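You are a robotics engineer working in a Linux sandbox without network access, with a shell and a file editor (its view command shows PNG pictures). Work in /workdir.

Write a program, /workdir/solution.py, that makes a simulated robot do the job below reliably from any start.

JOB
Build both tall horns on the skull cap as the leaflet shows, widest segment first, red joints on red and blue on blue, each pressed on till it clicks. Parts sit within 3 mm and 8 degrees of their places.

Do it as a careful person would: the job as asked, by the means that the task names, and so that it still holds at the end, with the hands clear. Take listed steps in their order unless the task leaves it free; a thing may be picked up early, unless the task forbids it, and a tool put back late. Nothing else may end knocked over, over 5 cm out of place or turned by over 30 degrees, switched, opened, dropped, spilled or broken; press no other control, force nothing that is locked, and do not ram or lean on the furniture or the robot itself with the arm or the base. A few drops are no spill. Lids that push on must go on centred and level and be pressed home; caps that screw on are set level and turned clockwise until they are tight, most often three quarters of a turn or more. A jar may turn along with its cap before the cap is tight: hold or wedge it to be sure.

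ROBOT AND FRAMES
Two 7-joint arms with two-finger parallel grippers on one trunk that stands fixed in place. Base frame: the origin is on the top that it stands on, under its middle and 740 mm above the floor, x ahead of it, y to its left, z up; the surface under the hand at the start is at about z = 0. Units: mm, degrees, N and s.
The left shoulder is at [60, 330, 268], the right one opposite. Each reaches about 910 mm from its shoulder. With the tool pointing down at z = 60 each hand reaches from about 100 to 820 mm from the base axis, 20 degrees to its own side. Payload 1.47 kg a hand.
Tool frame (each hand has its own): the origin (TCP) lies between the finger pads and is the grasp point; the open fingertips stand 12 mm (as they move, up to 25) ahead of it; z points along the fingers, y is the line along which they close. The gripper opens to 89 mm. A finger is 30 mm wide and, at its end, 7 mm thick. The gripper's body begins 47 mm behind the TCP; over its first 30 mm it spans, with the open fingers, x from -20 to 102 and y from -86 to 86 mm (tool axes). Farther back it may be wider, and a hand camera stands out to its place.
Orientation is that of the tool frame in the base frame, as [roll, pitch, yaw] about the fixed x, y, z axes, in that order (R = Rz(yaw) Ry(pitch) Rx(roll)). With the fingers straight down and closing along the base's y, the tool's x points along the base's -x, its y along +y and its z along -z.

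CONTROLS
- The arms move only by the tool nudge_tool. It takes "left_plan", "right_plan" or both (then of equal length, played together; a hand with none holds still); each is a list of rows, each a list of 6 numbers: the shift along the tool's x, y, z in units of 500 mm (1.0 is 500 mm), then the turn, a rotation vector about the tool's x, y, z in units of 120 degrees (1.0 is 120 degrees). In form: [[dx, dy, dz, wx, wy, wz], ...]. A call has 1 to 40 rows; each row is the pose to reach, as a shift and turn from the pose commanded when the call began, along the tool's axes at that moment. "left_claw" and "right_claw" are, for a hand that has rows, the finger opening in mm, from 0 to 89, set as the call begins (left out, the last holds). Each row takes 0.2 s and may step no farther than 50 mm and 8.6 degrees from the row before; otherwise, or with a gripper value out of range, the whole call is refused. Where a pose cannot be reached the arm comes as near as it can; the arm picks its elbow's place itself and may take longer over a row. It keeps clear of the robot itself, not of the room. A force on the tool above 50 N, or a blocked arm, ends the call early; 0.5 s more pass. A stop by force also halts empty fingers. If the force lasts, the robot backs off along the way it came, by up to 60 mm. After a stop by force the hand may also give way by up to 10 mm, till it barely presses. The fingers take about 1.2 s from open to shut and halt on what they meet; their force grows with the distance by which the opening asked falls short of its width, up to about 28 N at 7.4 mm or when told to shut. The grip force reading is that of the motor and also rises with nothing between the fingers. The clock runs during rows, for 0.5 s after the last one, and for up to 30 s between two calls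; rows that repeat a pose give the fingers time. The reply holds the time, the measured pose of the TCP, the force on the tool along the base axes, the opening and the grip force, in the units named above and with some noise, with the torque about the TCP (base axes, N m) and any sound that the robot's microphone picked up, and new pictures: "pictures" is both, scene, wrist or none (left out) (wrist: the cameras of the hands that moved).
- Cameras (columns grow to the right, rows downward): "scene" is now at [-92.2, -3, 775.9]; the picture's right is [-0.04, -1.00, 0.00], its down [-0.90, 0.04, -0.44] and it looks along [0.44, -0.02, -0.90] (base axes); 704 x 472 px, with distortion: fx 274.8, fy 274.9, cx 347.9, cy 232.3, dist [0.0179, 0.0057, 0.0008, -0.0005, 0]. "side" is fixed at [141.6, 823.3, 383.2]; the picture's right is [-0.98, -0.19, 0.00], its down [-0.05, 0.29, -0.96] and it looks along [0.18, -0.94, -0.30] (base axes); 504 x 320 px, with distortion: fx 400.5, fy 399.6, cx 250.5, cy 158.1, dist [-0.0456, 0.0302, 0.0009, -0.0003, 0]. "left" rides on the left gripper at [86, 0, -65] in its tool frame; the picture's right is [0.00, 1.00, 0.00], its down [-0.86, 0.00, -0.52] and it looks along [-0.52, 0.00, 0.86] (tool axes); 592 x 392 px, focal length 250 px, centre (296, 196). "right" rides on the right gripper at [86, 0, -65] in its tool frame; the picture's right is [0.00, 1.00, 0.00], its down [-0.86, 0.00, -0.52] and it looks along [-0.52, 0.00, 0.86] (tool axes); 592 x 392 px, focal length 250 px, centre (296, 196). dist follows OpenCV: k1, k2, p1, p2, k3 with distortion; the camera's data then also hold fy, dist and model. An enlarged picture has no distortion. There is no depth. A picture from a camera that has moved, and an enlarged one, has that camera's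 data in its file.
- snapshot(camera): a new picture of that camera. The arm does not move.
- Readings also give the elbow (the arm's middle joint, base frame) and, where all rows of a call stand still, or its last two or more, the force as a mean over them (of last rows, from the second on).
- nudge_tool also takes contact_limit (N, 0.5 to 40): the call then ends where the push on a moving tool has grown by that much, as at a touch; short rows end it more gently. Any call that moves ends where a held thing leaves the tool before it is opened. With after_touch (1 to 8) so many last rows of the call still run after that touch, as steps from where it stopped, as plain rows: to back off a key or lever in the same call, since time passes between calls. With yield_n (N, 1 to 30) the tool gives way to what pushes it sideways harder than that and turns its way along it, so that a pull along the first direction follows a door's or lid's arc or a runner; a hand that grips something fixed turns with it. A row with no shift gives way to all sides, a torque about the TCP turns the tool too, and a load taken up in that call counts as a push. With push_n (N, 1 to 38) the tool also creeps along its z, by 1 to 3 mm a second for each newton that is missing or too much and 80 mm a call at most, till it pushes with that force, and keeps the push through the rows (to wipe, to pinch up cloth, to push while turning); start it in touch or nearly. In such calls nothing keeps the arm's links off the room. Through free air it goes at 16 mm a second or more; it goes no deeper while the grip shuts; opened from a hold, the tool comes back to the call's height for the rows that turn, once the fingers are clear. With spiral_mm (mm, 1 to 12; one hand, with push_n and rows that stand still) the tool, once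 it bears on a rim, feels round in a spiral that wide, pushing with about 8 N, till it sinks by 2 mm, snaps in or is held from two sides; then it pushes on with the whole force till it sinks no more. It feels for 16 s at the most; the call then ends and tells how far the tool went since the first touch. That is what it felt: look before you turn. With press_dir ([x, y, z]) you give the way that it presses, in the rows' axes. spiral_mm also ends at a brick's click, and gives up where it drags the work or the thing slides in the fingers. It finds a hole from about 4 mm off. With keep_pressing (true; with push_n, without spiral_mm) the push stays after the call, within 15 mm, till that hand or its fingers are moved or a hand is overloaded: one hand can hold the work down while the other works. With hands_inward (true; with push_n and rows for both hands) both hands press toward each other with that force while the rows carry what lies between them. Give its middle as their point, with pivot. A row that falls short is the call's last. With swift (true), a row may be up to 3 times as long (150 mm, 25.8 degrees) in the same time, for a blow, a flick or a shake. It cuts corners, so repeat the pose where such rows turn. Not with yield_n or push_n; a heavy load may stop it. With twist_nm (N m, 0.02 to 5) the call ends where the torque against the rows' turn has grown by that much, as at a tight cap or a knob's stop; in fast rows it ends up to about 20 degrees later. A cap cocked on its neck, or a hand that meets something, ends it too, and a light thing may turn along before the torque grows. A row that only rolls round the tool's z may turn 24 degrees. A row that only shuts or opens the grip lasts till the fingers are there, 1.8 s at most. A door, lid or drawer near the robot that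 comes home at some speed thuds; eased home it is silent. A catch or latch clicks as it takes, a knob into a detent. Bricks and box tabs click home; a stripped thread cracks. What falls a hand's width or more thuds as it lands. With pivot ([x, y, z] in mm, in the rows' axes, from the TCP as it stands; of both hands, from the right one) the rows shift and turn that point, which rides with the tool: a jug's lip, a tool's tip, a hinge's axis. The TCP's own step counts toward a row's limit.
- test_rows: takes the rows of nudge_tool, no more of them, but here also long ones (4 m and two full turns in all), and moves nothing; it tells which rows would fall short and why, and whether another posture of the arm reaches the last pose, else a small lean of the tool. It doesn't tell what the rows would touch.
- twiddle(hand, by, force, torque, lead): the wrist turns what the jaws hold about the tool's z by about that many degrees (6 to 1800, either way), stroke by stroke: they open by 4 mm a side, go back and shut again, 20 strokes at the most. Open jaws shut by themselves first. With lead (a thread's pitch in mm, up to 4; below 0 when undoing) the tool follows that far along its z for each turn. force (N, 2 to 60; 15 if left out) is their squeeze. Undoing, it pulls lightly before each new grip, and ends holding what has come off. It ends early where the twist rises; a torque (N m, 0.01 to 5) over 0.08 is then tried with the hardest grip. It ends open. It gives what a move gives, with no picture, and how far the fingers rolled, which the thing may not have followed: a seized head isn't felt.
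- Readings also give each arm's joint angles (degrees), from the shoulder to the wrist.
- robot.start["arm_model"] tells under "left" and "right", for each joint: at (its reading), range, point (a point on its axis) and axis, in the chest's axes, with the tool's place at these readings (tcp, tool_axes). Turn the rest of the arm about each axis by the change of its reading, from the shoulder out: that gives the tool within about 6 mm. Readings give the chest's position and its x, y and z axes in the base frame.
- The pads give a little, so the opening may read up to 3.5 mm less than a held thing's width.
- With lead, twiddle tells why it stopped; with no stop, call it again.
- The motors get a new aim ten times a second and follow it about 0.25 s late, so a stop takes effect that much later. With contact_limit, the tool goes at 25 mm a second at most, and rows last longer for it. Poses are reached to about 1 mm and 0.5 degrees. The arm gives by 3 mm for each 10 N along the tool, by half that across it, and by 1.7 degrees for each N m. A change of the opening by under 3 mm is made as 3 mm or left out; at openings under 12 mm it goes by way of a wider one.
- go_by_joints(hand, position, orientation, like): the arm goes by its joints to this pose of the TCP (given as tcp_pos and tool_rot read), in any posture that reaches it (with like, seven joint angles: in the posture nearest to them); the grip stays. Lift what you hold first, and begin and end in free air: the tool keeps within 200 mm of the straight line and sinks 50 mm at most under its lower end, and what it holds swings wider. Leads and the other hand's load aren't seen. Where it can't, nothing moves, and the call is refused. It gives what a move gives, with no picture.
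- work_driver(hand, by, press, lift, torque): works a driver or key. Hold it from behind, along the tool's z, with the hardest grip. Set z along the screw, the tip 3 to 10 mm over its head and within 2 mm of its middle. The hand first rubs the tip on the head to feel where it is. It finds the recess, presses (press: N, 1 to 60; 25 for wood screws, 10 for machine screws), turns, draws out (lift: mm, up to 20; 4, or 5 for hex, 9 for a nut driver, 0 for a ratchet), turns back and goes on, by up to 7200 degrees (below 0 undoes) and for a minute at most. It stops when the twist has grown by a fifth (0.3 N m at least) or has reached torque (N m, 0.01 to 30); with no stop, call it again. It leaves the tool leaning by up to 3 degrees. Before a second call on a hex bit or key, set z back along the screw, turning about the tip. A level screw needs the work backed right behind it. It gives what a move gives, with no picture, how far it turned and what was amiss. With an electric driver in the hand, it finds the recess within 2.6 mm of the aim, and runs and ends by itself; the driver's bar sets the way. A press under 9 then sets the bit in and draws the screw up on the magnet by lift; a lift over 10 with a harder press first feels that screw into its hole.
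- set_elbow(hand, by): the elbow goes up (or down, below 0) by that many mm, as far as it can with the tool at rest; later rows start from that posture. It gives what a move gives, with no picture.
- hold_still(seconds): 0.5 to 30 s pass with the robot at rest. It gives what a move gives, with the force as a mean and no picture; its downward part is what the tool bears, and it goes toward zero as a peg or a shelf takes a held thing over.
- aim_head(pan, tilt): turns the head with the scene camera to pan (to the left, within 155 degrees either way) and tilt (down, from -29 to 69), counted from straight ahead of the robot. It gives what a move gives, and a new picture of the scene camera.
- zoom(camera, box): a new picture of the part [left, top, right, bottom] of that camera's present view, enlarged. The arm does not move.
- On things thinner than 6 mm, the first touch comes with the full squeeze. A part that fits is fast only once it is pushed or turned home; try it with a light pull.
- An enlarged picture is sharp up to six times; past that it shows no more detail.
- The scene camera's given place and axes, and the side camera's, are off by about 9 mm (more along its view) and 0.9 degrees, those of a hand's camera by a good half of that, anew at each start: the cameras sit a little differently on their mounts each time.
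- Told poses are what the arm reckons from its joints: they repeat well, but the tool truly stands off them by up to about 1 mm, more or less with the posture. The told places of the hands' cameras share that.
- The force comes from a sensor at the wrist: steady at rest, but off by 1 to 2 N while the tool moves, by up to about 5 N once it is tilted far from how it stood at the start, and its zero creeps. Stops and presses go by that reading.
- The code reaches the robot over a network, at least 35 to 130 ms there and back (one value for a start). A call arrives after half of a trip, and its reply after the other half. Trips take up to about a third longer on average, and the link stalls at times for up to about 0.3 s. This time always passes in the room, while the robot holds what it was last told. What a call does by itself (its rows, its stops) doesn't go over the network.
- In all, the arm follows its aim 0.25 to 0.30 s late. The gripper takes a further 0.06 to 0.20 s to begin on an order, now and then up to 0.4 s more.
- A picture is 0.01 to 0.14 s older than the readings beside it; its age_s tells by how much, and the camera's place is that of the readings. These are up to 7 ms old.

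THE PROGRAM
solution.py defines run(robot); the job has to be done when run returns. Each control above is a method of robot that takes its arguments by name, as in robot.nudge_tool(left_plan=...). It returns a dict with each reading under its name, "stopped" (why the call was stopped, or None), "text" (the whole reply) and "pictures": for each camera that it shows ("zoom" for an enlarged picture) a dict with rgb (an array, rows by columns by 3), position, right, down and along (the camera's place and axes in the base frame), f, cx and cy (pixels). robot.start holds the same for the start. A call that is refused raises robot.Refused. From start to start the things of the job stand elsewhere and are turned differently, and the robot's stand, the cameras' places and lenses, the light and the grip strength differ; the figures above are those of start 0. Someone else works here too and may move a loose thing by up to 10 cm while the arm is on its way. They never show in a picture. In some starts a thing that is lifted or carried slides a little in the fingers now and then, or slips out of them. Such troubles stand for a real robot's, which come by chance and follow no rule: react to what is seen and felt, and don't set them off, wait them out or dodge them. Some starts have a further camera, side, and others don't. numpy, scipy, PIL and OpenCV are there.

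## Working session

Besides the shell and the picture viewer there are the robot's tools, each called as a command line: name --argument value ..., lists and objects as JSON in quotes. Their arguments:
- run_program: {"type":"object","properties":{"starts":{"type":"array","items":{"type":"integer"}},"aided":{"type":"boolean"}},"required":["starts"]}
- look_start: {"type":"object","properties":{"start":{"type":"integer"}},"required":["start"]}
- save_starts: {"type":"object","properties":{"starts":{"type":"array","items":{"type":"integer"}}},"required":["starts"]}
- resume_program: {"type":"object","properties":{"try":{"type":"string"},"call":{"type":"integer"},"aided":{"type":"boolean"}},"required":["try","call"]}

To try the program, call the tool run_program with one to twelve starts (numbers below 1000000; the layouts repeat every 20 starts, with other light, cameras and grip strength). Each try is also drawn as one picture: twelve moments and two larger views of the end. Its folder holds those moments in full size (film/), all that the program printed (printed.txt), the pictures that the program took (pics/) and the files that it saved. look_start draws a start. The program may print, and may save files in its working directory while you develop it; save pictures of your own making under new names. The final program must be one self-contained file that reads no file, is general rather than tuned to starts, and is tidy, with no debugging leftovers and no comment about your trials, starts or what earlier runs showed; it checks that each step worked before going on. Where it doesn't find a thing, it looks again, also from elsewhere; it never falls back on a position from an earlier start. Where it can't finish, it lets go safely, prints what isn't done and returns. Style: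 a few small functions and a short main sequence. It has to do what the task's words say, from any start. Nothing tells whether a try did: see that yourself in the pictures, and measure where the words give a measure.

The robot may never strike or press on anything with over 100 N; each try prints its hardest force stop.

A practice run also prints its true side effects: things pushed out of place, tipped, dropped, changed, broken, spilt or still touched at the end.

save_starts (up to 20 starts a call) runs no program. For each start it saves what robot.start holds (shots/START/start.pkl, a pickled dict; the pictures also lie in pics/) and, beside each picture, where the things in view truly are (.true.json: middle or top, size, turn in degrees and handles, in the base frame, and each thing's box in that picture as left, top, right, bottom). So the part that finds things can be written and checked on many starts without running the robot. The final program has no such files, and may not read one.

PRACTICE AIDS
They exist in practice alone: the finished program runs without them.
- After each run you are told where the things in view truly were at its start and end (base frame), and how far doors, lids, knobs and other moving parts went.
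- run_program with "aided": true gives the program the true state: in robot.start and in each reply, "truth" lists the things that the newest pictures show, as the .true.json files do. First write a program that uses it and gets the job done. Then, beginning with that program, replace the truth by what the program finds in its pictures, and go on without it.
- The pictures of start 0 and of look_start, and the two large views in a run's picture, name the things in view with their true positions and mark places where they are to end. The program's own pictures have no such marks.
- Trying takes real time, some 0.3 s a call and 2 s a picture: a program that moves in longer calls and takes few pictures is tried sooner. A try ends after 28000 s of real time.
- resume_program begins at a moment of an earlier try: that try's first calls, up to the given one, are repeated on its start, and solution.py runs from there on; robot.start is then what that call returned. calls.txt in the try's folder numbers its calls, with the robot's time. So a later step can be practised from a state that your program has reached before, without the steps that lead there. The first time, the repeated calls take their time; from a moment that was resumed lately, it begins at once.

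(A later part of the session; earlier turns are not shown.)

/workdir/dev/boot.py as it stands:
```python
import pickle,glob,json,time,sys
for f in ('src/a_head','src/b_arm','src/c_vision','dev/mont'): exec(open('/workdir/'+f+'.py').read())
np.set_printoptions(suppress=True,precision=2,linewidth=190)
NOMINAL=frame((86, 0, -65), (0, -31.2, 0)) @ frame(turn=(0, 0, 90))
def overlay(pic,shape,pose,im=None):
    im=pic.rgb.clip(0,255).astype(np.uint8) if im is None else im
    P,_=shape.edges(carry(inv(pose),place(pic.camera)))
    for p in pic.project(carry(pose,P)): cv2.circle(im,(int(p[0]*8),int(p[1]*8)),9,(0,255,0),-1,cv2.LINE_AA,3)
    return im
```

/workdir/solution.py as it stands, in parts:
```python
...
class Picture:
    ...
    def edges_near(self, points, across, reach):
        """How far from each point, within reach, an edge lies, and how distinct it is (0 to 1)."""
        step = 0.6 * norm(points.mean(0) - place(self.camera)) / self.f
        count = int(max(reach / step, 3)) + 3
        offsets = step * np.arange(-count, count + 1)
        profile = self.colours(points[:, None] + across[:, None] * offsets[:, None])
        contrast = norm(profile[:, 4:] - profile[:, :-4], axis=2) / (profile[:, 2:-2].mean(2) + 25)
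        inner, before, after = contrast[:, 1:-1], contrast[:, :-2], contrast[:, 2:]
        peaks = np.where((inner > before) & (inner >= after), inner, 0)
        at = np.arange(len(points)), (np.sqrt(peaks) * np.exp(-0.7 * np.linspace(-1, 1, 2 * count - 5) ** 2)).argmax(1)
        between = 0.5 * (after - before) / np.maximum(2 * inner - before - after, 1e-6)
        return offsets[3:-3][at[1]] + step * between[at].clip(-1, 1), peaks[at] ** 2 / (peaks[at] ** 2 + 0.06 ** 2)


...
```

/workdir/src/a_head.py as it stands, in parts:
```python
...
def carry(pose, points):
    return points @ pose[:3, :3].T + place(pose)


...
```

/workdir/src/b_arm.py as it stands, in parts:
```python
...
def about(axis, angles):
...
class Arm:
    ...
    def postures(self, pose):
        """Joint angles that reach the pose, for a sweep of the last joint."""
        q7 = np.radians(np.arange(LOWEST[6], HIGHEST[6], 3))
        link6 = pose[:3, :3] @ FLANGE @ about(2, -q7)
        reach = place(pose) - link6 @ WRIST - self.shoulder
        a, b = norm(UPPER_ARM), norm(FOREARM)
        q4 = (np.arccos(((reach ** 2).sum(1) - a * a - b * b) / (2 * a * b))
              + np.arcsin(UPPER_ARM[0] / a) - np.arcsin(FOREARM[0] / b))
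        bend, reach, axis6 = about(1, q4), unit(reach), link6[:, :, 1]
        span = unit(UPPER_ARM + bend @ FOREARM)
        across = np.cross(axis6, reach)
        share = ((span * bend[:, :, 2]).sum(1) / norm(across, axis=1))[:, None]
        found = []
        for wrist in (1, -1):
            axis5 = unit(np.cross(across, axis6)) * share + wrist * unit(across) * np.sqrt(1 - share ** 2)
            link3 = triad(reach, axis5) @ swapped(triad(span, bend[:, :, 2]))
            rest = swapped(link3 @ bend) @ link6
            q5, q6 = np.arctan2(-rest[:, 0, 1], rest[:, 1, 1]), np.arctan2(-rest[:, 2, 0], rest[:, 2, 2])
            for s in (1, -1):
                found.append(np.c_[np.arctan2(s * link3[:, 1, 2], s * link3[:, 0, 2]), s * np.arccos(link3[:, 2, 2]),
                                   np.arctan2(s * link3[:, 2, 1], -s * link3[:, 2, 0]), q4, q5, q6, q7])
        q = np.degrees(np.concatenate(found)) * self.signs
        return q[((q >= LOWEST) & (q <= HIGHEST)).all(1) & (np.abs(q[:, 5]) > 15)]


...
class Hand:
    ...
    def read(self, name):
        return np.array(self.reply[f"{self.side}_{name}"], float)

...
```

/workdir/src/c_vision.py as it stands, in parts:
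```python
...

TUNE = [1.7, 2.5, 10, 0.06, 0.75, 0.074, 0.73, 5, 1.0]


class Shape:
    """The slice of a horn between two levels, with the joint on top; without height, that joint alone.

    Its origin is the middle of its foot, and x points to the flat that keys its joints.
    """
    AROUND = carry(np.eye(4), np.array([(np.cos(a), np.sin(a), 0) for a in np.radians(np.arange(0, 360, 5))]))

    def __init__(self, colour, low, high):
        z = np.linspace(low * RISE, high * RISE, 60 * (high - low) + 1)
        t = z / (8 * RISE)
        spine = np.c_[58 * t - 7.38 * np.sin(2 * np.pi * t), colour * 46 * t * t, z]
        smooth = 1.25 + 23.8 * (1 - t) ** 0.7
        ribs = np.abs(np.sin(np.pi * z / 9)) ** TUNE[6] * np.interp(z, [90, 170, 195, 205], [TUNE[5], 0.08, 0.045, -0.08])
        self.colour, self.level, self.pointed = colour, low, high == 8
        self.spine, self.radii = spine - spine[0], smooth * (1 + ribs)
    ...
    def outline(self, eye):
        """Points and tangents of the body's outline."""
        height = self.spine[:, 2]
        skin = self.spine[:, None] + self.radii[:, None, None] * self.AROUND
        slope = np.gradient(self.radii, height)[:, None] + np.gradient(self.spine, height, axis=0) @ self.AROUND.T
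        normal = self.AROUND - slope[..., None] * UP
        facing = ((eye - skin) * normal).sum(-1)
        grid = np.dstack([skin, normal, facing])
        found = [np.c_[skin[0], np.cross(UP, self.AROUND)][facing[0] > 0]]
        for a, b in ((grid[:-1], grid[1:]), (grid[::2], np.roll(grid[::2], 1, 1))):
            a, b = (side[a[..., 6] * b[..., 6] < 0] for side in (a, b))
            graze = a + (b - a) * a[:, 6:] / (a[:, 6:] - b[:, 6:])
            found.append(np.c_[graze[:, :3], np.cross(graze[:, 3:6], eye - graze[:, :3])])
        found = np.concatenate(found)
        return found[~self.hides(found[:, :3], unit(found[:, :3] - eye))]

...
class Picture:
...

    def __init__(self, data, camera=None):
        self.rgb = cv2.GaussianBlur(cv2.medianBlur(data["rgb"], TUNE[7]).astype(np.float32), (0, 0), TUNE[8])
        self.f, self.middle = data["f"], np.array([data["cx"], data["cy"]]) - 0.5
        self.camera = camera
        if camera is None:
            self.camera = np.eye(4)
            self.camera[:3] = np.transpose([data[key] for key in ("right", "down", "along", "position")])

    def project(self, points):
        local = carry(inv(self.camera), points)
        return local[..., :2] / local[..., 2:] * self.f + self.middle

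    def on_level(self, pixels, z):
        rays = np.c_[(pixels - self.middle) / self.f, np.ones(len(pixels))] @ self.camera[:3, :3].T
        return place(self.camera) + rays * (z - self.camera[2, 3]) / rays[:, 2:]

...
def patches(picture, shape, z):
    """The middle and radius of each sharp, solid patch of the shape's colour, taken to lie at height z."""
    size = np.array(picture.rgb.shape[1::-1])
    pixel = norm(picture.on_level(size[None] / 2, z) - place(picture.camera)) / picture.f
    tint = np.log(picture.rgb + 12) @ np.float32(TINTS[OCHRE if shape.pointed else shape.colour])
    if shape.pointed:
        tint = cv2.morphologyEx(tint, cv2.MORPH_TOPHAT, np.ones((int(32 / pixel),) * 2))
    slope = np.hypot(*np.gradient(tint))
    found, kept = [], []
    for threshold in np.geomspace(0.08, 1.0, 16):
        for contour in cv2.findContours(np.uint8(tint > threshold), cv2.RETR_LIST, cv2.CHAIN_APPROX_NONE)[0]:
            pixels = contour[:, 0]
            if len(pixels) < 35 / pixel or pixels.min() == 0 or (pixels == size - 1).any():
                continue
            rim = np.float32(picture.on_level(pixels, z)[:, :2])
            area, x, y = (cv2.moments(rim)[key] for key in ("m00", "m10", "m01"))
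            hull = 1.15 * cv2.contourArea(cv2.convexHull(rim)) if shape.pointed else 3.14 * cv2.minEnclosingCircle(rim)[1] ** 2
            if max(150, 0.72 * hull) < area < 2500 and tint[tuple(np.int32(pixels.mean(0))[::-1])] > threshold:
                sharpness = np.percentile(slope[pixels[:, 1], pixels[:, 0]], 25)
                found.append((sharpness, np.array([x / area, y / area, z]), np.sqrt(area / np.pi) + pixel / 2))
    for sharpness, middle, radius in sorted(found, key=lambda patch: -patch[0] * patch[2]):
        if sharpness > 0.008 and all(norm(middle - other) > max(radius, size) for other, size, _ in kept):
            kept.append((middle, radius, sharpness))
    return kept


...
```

```bash
cd /workdir && cat dev/e4.py; cat /tmp/c4.py
```

```text
SH=[(2.1,0.6),(5.2,2.2),(9.25,3.5),(12.2,5),(11.9,6.2),(9.3,7.6),(2,18)]
PEG=[9.6,8.6,7.7,6.7,5.6,4.3]
RB=[27,24.5,22,19.7,17.2,14.3,11.5]
FACE={0:(365.75,232.32),1:(274.2,285.91),2:(195.09,170.4),3:(369.28,325.48),4:(200.82,260.86),5:(363.33,152.1),7:(276.13,-301.91),8:(363.99,-163.73),9:(363.45,-344.18),10:(279.53,-219.02),11:(368.17,-263.56)}
def brief(H,t,r):
    s=H.side; extra=[l for l in r['text'].split('\n') if not l.startswith(('stopped','left_','right_','clock','chest','head','left joints','right joints'))]
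    print(' ',t,r['clock'],r[s+'_tcp_pos'],r[s+'_tool_rot'],'F',r[s+'_wrist_force'],r[s+'_moment'],'w',r[s+'_width'],r[s+'_grasp_force'],extra)
def choose(hands,pick,place,opening,skip):
    best=None
    for H in hands:
        for turn,pref in ((0,0),(180,0)):
            Z=rz(np.radians(turn)); A=(pick[0],Z@pick[1]); B=(place[0],Z@place[1])
            up=lambda P:[(P[0]+[0,0,80],P[1]),P]
            cs=[];sc=[]
            for q in PARKS:
                o=H.other.obstacle(np.array(q,float))
                a=H.station(up(A),opening,o,skip); b=H.station(up(B),opening,o,skip)
                ok=len(a[0]) and len(b[0])
                cs.append(min(a[1].max(),b[1].max()) if ok else -99)
                sc.append(awkward(*a).min()+awkward(*b).min() if ok else 1e9)
            sc=min(sc)+np.linalg.norm(pick[0][:2]-H.K.S[:2])/5-(turn==pick[2])*40
            if best is None or sc<best[0]: best=(sc,H,A,B,cs)
    return best[1:]
def press(H,most):
    for n in range(14):
        F=np.array(H.last[H.side+'_wrist_force'])
        if F[2]>most: break
        r=H.go((H.p+[F[0]*0.12,F[1]*0.12,-np.clip((most+3-F[2])*0.2,0.8,3)],H.R),step=1.5,hold=1)
        brief(H,str(H.p.round(1)),r)
        if 'snap' in r['text']: break
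    ok='snap' in r['text']; H.go((r[H.side+'_tcp_pos'],H.R),step=4); return ok
def run(robot):
    TR=[t for t in (robot.start['truth'] if not FROM else json.load(open('/workdir/shots/0/pics/000_scene.true.json'))['things'] if 0 else TR0) if 'jointed' in t['name']]
    D=np.array(TR[0]['centre'])-[365,230,27]
    room=Room([t['centre'] for t in TR],robot.start); room.things={i:(*t['centre'][:2],max(t['size'][:2])/2,t['foot_top_z'][1]) for i,t in enumerate(TR)}
    room.things.update({('cap',k):(260+D[0],-10+D[1]+k*45,70,32) for k in (-1,0,1)})
    L,R=Hand(robot,'left',room),Hand(robot,'right',room); L.other,R.other=R,L
    data=[]
    if not FROM: R.park(30); L.park(30)
    top={-1:np.array([260,36,55.4])+D,1:np.array([260,-56,55.4])+D}
    if FROM: top={m:top[m]+[.8,.8,0] for m in top}
    for m in top: room.things['horn',m,-1]=(*top[m][:2],30,65)
    if FROM==12 and L.last['left_width']<26:
        H=L; up=np.array([0,0,1.]); f=np.array([279.1,-96.7,217.4])+unit([7.6,-9.3,0])*(12-4.3-1.5-15); Rr=H.R
        H.go((H.p,H.R),claw=45,hold=3); H.go((H.p+30*up,Rr)); H.go((f+45*up,Rr),claw=0,hold=5); H.go((f+30*up,Rr),hold=1)
        brief(H,'touch2',H.go((f+20*up,Rr),contact_limit=3,step=2)); press(H,42); H.go((H.p+80*up,Rr))
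    for k in range(7):
      for m in (-1,1):
        i=k+7*(m>0); t=TR[i]; yaw=t['yaw']+(180 if m<0 else 0); gy=-90*m
        sh=np.array([SH[k][0],m*SH[k][1],0]); Z=rz(np.radians(yaw)); G=rz(np.radians(gy))
        if 2*k+(m>0)<FROM:
            del room.things[i]; room.things['horn',m,k]=(*(top[m]+G@sh/2)[:2],RB[k]+6,top[m][2]+36); top[m]=top[m]+G@sh+27*np.array([0,0,1.]); continue
        if i in FACE: base=np.r_[FACE[i],9.4]+D-Z@sh
        elif k==5: base=np.r_[t['centre'][:2],9.4]-Z@[3.3,m*2.1,0]
        else: base=np.r_[t['centre'][:2],9.4]-Z@[0,m*4.5,0]
        ang=np.degrees(np.arctan2(sh[1],sh[0])); off=0.25*sh*(1 if k<6 else .4)+[0,0,27.5]
        opening=2*RB[k]+14; skip=[i]+[('horn',m,j) for j in range(-1,k)]
        H,A,B,cs=choose((L,R),(base+Z@off,down(yaw+ang+180),0 if m>0 else 180),(top[m]+G@off,down(gy+ang+180)),opening,skip)
        print('PART',k,m,H.side,np.round(cs),A[0].round(1),B[0].round(1))
        O=H.other
        if not O.park(np.array(cs)): return
        up=np.array([0,0,1.])
        if not H.travel([(A[0]+80*up,A[1]),A],opening,skip): return
        z=H.shot(base+20*up,42); z['what']=('hover',i); data.append(z)
        r=H.go((A[0]+(33 if k<6 else 50)*up,A[1]),claw=opening,hold=3,pictures='wrist'); H.opening=opening
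        z=H.shot(base+20*up,42); z['what']=('near',i); data.append(z)
        t2=min([u for u in r['truth'] if u['name']==t['name'] and abs(u['size'][0]-t['size'][0])<1 and abs(u['size'][1]-t['size'][1])<2],key=lambda u:np.linalg.norm(np.subtract(u['centre'],t['centre'])))
        if np.linalg.norm(np.subtract(t2['centre'],t['centre']))>3:
            print('MOVED',t2); W=rz(np.radians(t2['yaw']-t['yaw'])); mv=lambda p:t2['centre']+W@(p-t['centre'])
            A=(mv(A[0]),W@A[1]); base=mv(base); Z=W@Z
            H.go((A[0]+(33 if k<6 else 50)*up,A[1]),hold=2)
        H.go(A,contact_limit=6)
        z=H.shot(H.p-12*up,36); z['what']=('between',i); data.append(z)
        H.go((H.p,H.R),claw=0,hold=4)
        del room.things[i]
        brief(H,'lift',H.go((A[0]+60*up,A[1]),step=20))
        z=H.shot(H.p-12*up,36); z['what']=('held',i); z['truth']=H.last.get('truth'); z['base']=A[1].T@(base-A[0]); z['Z']=A[1].T@Z; data.append(z)
        if not H.travel([(B[0]+80*up,B[1]),B],opening,skip): return
        z=H.shot(top[m],36); z['what']=('target',i); data.append(z)
        z=H.shot(H.p-12*up,36); z['what']=('held2',i); z['base']=A[1].T@(base-A[0]); z['Z']=A[1].T@Z; data.append(z)
        H.go((B[0]+14*up,B[1]),step=20,hold=2)
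        brief(H,'touch',H.go((B[0]-3*up,B[1]),contact_limit=4,step=2))
        ok=press(H,12 if k<6 else 42)
        z=H.shot(H.p-12*up,36); z['what']=('pressed',i); data.append(z)
        if H.p[2]>B[0][2]+4: pickle.dump(data,open('data.pkl','wb')); return
        H.go((H.p,H.R),claw=opening,hold=3)
        if not ok and k<6:
            n=np.linalg.norm(sh); f=top[m]+27*up+(G@sh/n*(n-PEG[k]-1.5-15) if k>1 else 8*up)
            H.go((B[0]+42*up,B[1]))
            H.go((np.r_[f[:2],B[0][2]+42],B[1]),claw=0,hold=5)
            H.go((f+30*up,B[1]),hold=1)
            brief(H,'touch2',H.go((f+20*up,B[1]),contact_limit=3,step=2))
            ok=press(H,42)
            H.go((H.p+15*up,H.R)); H.go((H.p,H.R),claw=opening,hold=3)
        if not ok: pickle.dump(data,open('data.pkl','wb')); return
        r=H.go((B[0]+85*up,H.R),step=20,pictures='wrist')
        z=H.shot(top[m]+20*up,42); z['what']=('after',i); data.append(z)
        c=[t for t in r['truth'] if 'jointed' in t['name'] and np.linalg.norm(np.array(t['centre'])-top[m]-15*up)<30]
        print('  truth',[(t['centre'],t['yaw'],t['tilt'],t['foot_top_z']) for t in c],'want',top[m])
        pickle.dump(data,open('data.pkl','wb'))
        room.things['horn',m,k]=(*(top[m]+G@sh/2)[:2],RB[k]+6,top[m][2]+(36 if k<6 else 55))
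        top[m]=top[m]+G@sh+27*up
      if k==LAST: return
LAST=6
FROM=12
TR0=[{'name': 'red-jointed horn segment', 'centre': [365.0, 230.0, 27.0], 'size': [54.0, 54.0, 36.0], 'yaw': -81.0, 'foot_top_z': [9.0, 45.0]}, {'name': 'red-jointed horn segment', 'centre': [274.0, 281.0, 27.0], 'size': [52.0, 49.0, 36.0], 'yaw': -62.0, 'foot_top_z': [9.0, 45.0]}, {'name': 'red-jointed horn segment', 'centre': [194.0, 164.0, 27.0], 'size': [51.0, 46.0, 36.0], 'yaw': -71.0, 'foot_top_z': [9.0, 45.0]}, {'name': 'red-jointed horn segment', 'centre': [363.0, 320.0, 26.0], 'size': [49.0, 42.0, 35.0], 'yaw': -109.0, 'foot_top_z': [9.0, 44.0]}, {'name': 'red-jointed horn segment', 'centre': [195.0, 254.0, 26.0], 'size': [44.0, 38.0, 35.0], 'yaw': -104.0, 'foot_top_z': [9.0, 44.0]}, {'name': 'red-jointed horn segment', 'centre': [361.0, 144.0, 26.0], 'size': [35.0, 33.0, 35.0], 'yaw': -64.0, 'foot_top_z': [9.0, 44.0]}, {'name': 'red-jointed horn tip', 'centre': [283.0, 183.0, 36.0], 'size': [23.0, 32.0, 54.0], 'yaw': -125.0, 'foot_top_z': [9.0, 63.0]}, {'name': 'blue-jointed horn segment', 'centre': [275.0, -300.0, 27.0], 'size': [54.0, 54.0, 36.0], 'yaw': -67.0, 'foot_top_z': [9.0, 45.0]}, {'name': 'blue-jointed horn segment', 'centre': [361.0, -161.0, 27.0], 'size': [52.0, 49.0, 36.0], 'yaw': -69.0, 'foot_top_z': [9.0, 45.0]}, {'name': 'blue-jointed horn segment', 'centre': [361.0, -339.0, 27.0], 'size': [51.0, 46.0, 36.0], 'yaw': -92.0, 'foot_top_z': [9.0, 45.0]}, {'name': 'blue-jointed horn segment', 'centre': [278.0, -210.0, 26.0], 'size': [49.0, 42.0, 35.0], 'yaw': -104.0, 'foot_top_z': [9.0, 44.0]}, {'name': 'blue-jointed horn segment', 'centre': [366.0, -255.0, 26.0], 'size': [44.0, 38.0, 35.0], 'yaw': -105.0, 'foot_top_z': [9.0, 44.0]}, {'name': 'blue-jointed horn segment', 'centre':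 [194.0, -274.0, 26.0], 'size': [35.0, 33.0, 35.0], 'yaw': -107.0, 'foot_top_z': [9.0, 44.0]}, {'name': 'blue-jointed horn tip', 'centre': [200.0, -181.0, 36.0], 'size': [23.0, 32.0, 54.0], 'yaw': -94.0, 'foot_top_z': [9.0, 63.0]}, {'name': 'tall horn leaflet', 'centre': [543.0, -53.0, 133.0], 'size': [420.0, 193.0, 265.0], 'yaw': -96.0, 'foot_top_z': [0.0, 265.0]}, {'name': 'skull cap', 'centre': [260.0, -10.0, 37.0], 'size': [210.0, 130.0, 55.0], 'yaw': -90.0, 'foot_top_z': [9.0, 64.0]}]
exec(open('dev/boot.py').read())
CAL={}
def calib(D,side,sel=None,verbose=True):
    obs=[]
    for z in D:
        if z['what'][0]!='cap' or z['side']!=side or z['what'][3]==-20: continue
        c=z['what'][1]; p=Picture(z,z['camera']); sh=Shape(c,0,0); pa=patches(p,sh,55.4)
        if not pa: print('none',z['what']); continue
        a,r,_=max(pa,key=lambda v:v[1]); cam=place(p.camera); a=cam+(a-cam)*sh.face/r
        pose,m=fit(sh,upright(a,-90*c),[p],(5,5,10,.3,.3,5))
        obs.append((z['tool'],c,carry(inv(p.camera),place(pose)),m,(yaw_of(pose)+90*c+180)%360-180))
    def res(x):
        M=NOMINAL@frame(x[:3],x[3:6]); r=[]
        for tool,c,l,m,y in obs:
            d=carry(inv(tool@M),x[6:9] if c==RED else x[9:])-l; u=unit(l); r.append(d-0.7*u*(d@u))
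        return np.r_[np.ravel(r),x[:3]/100,x[3:6]/10]
    x=least_squares(res,np.r_[np.zeros(6),*(cc+[0,46,0]),*(cc-[0,46,0])],loss='soft_l1',f_scale=.3).x
    r=res(x)[:-6].reshape(-1,3)
    if verbose: print(side,x,'rms',r.std(0),'max',np.abs(r).max().round(2),'match',np.round([min(o[3] for o in obs),np.mean([o[3] for o in obs])],2),'yaw',np.round([np.mean([o[4] for o in obs]),np.std([o[4] for o in obs])],1))
    return x
for f in sorted(glob.glob('runs/02[04]_*/data.pkl')):
    T,D=pickle.load(open(f,'rb')); print(f); cc=np.r_[T[-1]['centre'][:2],55]
    for side in ('left','right'):
        x=calib(D,side); CAL[f,side]=x
        if 0: print('    ',calib(D,side,[(-90,0,0),(-90,20,0),(180,0,0),(180,0,20),(90,0,0)],False)-x)
pickle.dump(CAL,open('dev/cal20.pkl','wb'))
```

View /workdir/start0/pics/000_scene.png

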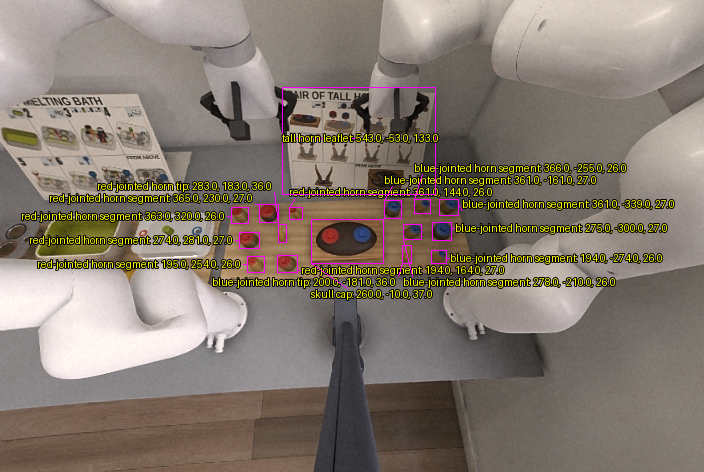

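```bash
cd /workdir && ls runs/017_start0 runs/017_start0/film; tail -40 runs/017_start0/printed.txt; ls runs; cat dev/mock2.py dev/mont.py dev/ev.py
```

```text
runs/017_start0:
calls.txt
data.pkl
film
film.png
pics
printed.txt
solution.py

runs/017_start0/film:
00_512s.png
01_541s.png
02_541s.png
03_570s.png
04_570s.png
05_601s.png
06_601s.png
07_633s.png
08_633s.png
09_667s.png
10_667s.png
11_681s.png
   way left 22 13 2 [ -3. -54.  10. 168.  55.  74.  72.]
skip left 10 35 horn
   way left 20 16 2 [   6. -102.   37.  174.   59.   81.  141.]
   way left 25 16 2 [ -16.  -76.   49.  145. -129.  -66.   -6.]
skip left 110 45 horn
skip left 60 50 horn
skip left 150 45 tip
   way left 23 16 2 [  28.   32.   53.  109.  -30.   56. -165.]
skip left 60 55 tip
   way left 20 16 2 [  0. -30.   0. 110.   0. 100. -90.]
skip right -10 35 horn
   way right 23 16 2 [   7. -104.   31.  176.   53.   81.  141.]
JOINTS right [   7. -104.   31.  176.   53.   81.  141.] [ 14.6 -97.3  28.7 176.3  45.1  73.6 145.1] stopped (right hand): the arm was blocked (forearm on something outside); the commanded pose is now the measured one
   way right 8 -15 2 [  -8.  -70.   47.  147. -137.  -60.    0.]
skip right -110 45 horn
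skip right -60 50 horn
skip right 0 40 tip
   way right 25 16 2 [  1. -37.  18. 169.  35.  64.  39.]
   way right 26 16 2 [ -18.  -20.   30.  159. -145.  -44. -117.]
skip right 30 50 tip
   way right 17 16 4 [  0. -30.   0. 110.   0. 100. -90.]
002_start0
003_start0
004_start0
005_start0
006_start0
007_start0
008_start0
009_start0
010_start0
011_start0
012_start0
013_start0
014_start0
015_start0
016_start0
017_start0
018_start0
019_start1
019_start7
020_start1
020_start14
020_start2
020_start3
020_start7
020_start8
021_start2
024_start25
024_start33
024_start39
import pickle, json, time
class Mock:
    class Refused(Exception): pass
    def __init__(s,i):
        s.start=pickle.load(open(f'shots/{i}/start.pkl','rb')); s.K={k:Arm(k) for k in ('left','right')}
        s.q={k:np.array(s.start[k+'_joint angles']) for k in s.K}; s.log=[]; s.w={k:89 for k in s.K}
    def reply(s):
        r=dict(stopped=None,text='',clock=0,truth=[])
        for k in s.K:
            p,R=s.K[k].forward(s.q[k])[2:]
            r.update({k+'_tcp_pos':list(p),k+'_tool_rot':Rotation.from_matrix(R).as_euler('xyz',degrees=True),k+'_joint angles':list(s.q[k]),k+'_wrist_force':[0,0,0],k+'_moment':0,k+'_width':s.w[k],k+'_grasp_force':0})
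        return r
    def go_by_joints(s,hand,position,orientation,like): s.q[hand]=np.array(like); s.log.append((hand[0],np.round(like).astype(int).tolist(),np.round(position).astype(int).tolist())); return s.reply()
    def nudge_tool(s,**a):
        for k in s.K:
            if k+'_claw' in a: s.w[k]=a[k+'_claw']
            if k+'_plan' in a:
                p,R=s.K[k].forward(s.q[k])[2:]; P=np.eye(4); P[:3,:3]=R; P[:3,3]=p
                for row in a[k+'_plan']:
                    row=np.array(row); N=s.K[k].postures(P@frame(row[:3]*500,row[3:]*120))
                    s.q[k]=N[distances(s.q[k][None],N).argmin()]
        return s.reply()
import numpy as np, cv2
def mont(ims,out,cols=4,w=360,labels=None):
    ims=[cv2.resize(i,(w,int(i.shape[0]*w/i.shape[1])),interpolation=cv2.INTER_AREA) for i in ims]
    h=max(i.shape[0] for i in ims); W=np.zeros((h*((len(ims)+cols-1)//cols),w*cols,3),np.uint8)
    for k,i in enumerate(ims):
        i=i.copy()
        if labels: cv2.putText(i,str(labels[k]),(3,14),0,0.45,(255,255,255),1)
        W[(k//cols)*h:(k//cols)*h+i.shape[0],(k%cols)*w:(k%cols+1)*w]=i
    cv2.imwrite(out,W[...,::-1])
exec(open('dev/boot.py').read())
from multiprocessing import Pool
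S=[s for s in pickle.load(open('dev/set.pkl','rb')) if s[:3]!=('start0',6,'near')]
def shp(i): k=i%7; return Shape(BLUE if i>6 else RED,k,k+1 if k<6 else 8)
wrap=lambda a:(a+180)%360-180
def one(a):
    j,tune=a; TUNE[:]=tune; name,i,kind,z,cam,b,c,yaw=S[j]; p=Picture(z,cam); sh=shp(i)
    a=min(patches(p,sh,b+sh.anchor[2]),key=lambda v:norm(v[0][:2]-c[:2]))[0]
    pose,m=recognise(sh,a,p,(5,5,.5,.3,.3,15),yaw+np.array([-27,-7,13,33]))
    return wrap(yaw_of(pose)-yaw),m,pose[2,3]-b
if __name__=='__main__':
  lv=np.array([s[1]%7 for s in S]); sg=np.array([1 if s[1]>6 else -1 for s in S])
  for tune in eval(sys.argv[1]):
    with Pool(2) as P: R=np.array(P.map(one,[(j,tune) for j in range(len(S))]))
    print(tune,' '.join(f"L{k}:{np.median(R[lv==k,0]*sg[lv==k]):+.1f}/{np.sqrt(np.mean(R[lv==k,0]**2)):.1f}/{np.abs(R[lv==k,0]).max():.0f}" for k in range(7)),'m',R[:,1].min().round(2),R[:,1].mean().round(2),'z',R[:,2].mean().round(2))
```

```bash
cd /workdir && cp -r src /tmp/src_bak1 && python - <<'E'
s=open('src/c_vision.py').read()
s=s.replace("TUNE = [1.7, 2.5, 10, 0.06, 0.75, 0.074, 0.73, 5, 1.0]\n","AROUND = about(2, np.radians(np.arange(0, 360, 5)))[:, :, 0]\nPatch = namedtuple(\"Patch\", \"middle radius sharpness\")\n")
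s=s.replace('''    AROUND = carry(np.eye(4), np.array([(np.cos(a), np.sin(a), 0) for a in np.radians(np.arange(0, 360, 5))]))\n''','')
s=s.replace('self.AROUND','AROUND')
for i,v in enumerate([1.7,2.5,10,0.06,0.75,0.072,0.73,5,0.8]): s=s.replace(f'TUNE[{i}]',str(v))
s=s.replace('''    def __init__(self, data, camera=None):''','''    def __init__(self, data, camera):''')
s=s.replace('''        self.camera = camera
        if camera is None:
            self.camera = np.eye(4)
            self.camera[:3] = np.transpose([data[key] for key in ("right", "down", "along", "position")])
''','''        self.camera, self.size = camera, np.array(self.rgb.shape[1::-1])
''')
s=s.replace('''        return offsets[3:-3][at[1]] + step * between[at].clip(-1, 1), peaks[at] ** 2 / (peaks[at] ** 2 + 0.06 ** 2)
''','''        inside = (np.abs(2 * self.project(points) - self.size) < self.size - 10).all(1)
        return offsets[3:-3][at[1]] + step * between[at].clip(-1, 1), inside * peaks[at] ** 2 / (peaks[at] ** 2 + 0.06 ** 2)
''')
s=s.replace('''    size = np.array(picture.rgb.shape[1::-1])
    pixel = norm(picture.on_level(size[None] / 2, z)''','''    pixel = norm(picture.on_level(picture.size[None] / 2, z)''')
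s=s.replace("(pixels == size - 1)","(pixels == picture.size - 1)")
s=s.replace('''found.append((sharpness, np.array([x / area, y / area, z]), np.sqrt(area / np.pi) + pixel / 2))
    for sharpness, middle, radius in sorted(found, key=lambda patch: -patch[0] * patch[2]):
        if sharpness > 0.008 and all(norm(middle - other) > max(radius, size) for other, size, _ in kept):
            kept.append((middle, radius, sharpness))
    return kept
''','''found.append(Patch(np.array([x / area, y / area, z]), np.sqrt(area / np.pi) + pixel / 2, sharpness))
    return distinct(found)


def distinct(found):
    """Of patches that overlap, the clearest."""
    kept = []
    for patch in sorted(found, key=lambda patch: -patch.sharpness * patch.radius):
        if patch.sharpness > 0.008 and all(norm(patch.middle - o.middle) > max(patch.radius, o.radius) for o in kept):
            kept.append(patch)
    return kept
''')
s=s.replace("    found, kept = [], []\n","    found = []\n")
s=s.replace('"""The middle and radius of each sharp, solid patch','"""Each sharp, solid patch')
open('src/c_vision.py','w').write(s)
E
grep -n "TUNE" src/*.py; grep -h "snap" -r runs/01[4-7]_start0/printed.txt | head -5; cat runs/020_start1/log.txt | head -30 | cut -c1-330
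```

```text
  [273.5 -89.2 228.4] 526.2 [274.6, -91.4, 241.3] [179.9, -1.2, -50.7] F [-1.5, 3.8, 19.4] [0.0, -0.16, 0.01] w 0.0 22.0 ['heard: snap']cat: runs/020_start1/log.txt: No such file or directory
```

```bash
cd /workdir && grep -A22 "PART 6" runs/01[4-7]_start0/printed.txt | cut -c1-220 | head -70; tail -5 runs/017_start0/calls.txt | cut -c1-200
```

```text
runs/016_start0/printed.txt:PART 6 -1 left [25. 25. 25.] [280.9 184.7  36.9] [287.7  87.  244.9]
runs/016_start0/printed.txt-   way left 24 16 2 [  3. -38.  34. 165.  26.  51. 165.]
runs/016_start0/printed.txt-  lift 542.5 [280.9, 185.0, 97.6] [-180.0, -0.2, 151.1] F [-0.7, -0.7, 0.2] [0.1, -0.11, -0.01] w 20.9 27.5 []
runs/016_start0/printed.txt-   way left 23 16 2 [   6.  -34.   30.  127.   17.   84. -144.]
runs/016_start0/printed.txt-REFUSED [  2.3 -33.9  35.7 166.3  27.   45.8 164.5] [  4.01740183 -60.73663185  33.03530958 179.          -0.89806361
runs/016_start0/printed.txt-  73.0980831   -9.33191019] it found no way there; nothing moved
runs/016_start0/printed.txt-   way left 24 16 2 [  12.  -33.   26.  127.   14.   83. -141.]
runs/016_start0/printed.txt-   stopped and): the force on the tool changed by as much as was as
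runs/016_start0/printed.txt-  touch 557.2 [288.3, 86.9, 253.1] [179.9, -0.1, -173.9] F [-0.8, -0.4, 1.2] [0.09, -0.06, -0.01] w 20.9 27.6 []
runs/016_start0/printed.txt-  [288.2  86.9 250.1] 558.5 [288.4, 86.9, 253.0] [179.9, 0.1, -173.8] F [-0.4, 1.3, 6.1] [0.13, -0.07, -0.02] w 20.9 27.7 []
runs/016_start0/printed.txt-  [288.2  87.  247.1] 559.9 [288.8, 86.9, 252.8] [179.9, 0.2, -173.8] F [-1.9, 3.1, 11.9] [0.18, -0.03, -0.03] w 20.3 27.7 []
runs/016_start0/printed.txt-  [287.9  87.4 244.1] 561.3 [289.0, 86.8, 252.4] [180.0, 0.4, -173.8] F [-1.6, 3.7, 15.2] [0.22, -0.03, 0.01] w 20.3 27.6 []
runs/016_start0/printed.txt-  [287.7  87.8 241.1] 562.6 [289.5, 86.9, 251.7] [-179.9, 0.6, -173.8] F [-2.9, 3.6, 19.8] [0.27, -0.06, 0.01] w 20.3 28.0 []
runs/016_start0/printed.txt-  [287.4  88.3 238.1] 564.0 [289.4, 86.7, 250.5] [-179.9, 0.6, -173.8] F [-2.1, 4.1, 22.6] [0.3, 0.05, 0.0] w 20.9 28.0 []
runs/016_start0/printed.txt-  [287.1  88.7 235.1] 565.4 [289.4, 87.3, 248.9] [-179.8, 0.6, -173.9] F [-1.9, 2.6, 24.6] [0.25, 0.08, -0.01] w 20.9 28.1 []
runs/016_start0/printed.txt-  [286.9  89.1 232.1] 566.8 [289.9, 87.4, 247.8] [-179.7, 0.8, -173.9] F [-3.1, 3.9, 29.3] [0.33, 0.01, -0.04] w 20.9 27.6 []
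runs/016_start0/printed.txt-  [286.5  89.5 229.1] 568.1 [290.4, 87.1, 246.0] [-179.7, 1.0, -173.9] F [-2.3, 4.7, 31.0] [0.34, 0.01, -0.06] w 20.9 27.8 []
runs/016_start0/printed.txt-  [286.3  90.1 226.3] 569.3 [290.3, 87.6, 244.7] [-179.6, 1.1, -174.0] F [-2.3, 3.6, 31.8] [0.25, 0.0, -0.06] w 20.9 28.0 []
runs/016_start0/printed.txt-  [286.   90.5 223.7] 570.5 [289.8, 87.7, 241.3] [-179.5, 1.1, -173.9] F [-0.4, 2.5, 30.1] [0.27, -0.06, -0.04] w 20.9 27.9 []
runs/016_start0/printed.txt-  [285.9  90.8 220.7] 571.6 [290.2, 87.8, 241.0] [-179.5, 1.2, -173.9] F [-1.4, 4.5, 36.1] [0.32, -0.07, -0.02] w 20.9 28.4 []
runs/016_start0/printed.txt-  [285.8  91.4 218.9] 572.8 [290.6, 88.1, 240.8] [-179.5, 1.2, -173.9] F [-2.3, 3.2, 37.6] [0.36, 0.0, 0.0] w 20.9 28.5 []
runs/016_start0/printed.txt-  [285.5  91.7 217.4] 574.0 [290.4, 88.3, 240.7] [-179.4, 1.3, -173.8] F [-1.4, 3.1, 39.5] [0.39, 0.0, 0.0] w 20.9 27.8 []
runs/016_start0/printed.txt-  [285.3  92.1 216.3] 574.9 [290.6, 88.4, 240.6] [-179.4, 1.3, -173.8] F [-1.5, 3.5, 41.1] [0.39, 0.03, 0.0] w 20.9 27.7 []
556 667.5 s zoom
557 673.1 s go_by_joints
558 677.1 s go_by_joints
559 679.6 s go_by_joints
560 681.0 s go_by_joints
```

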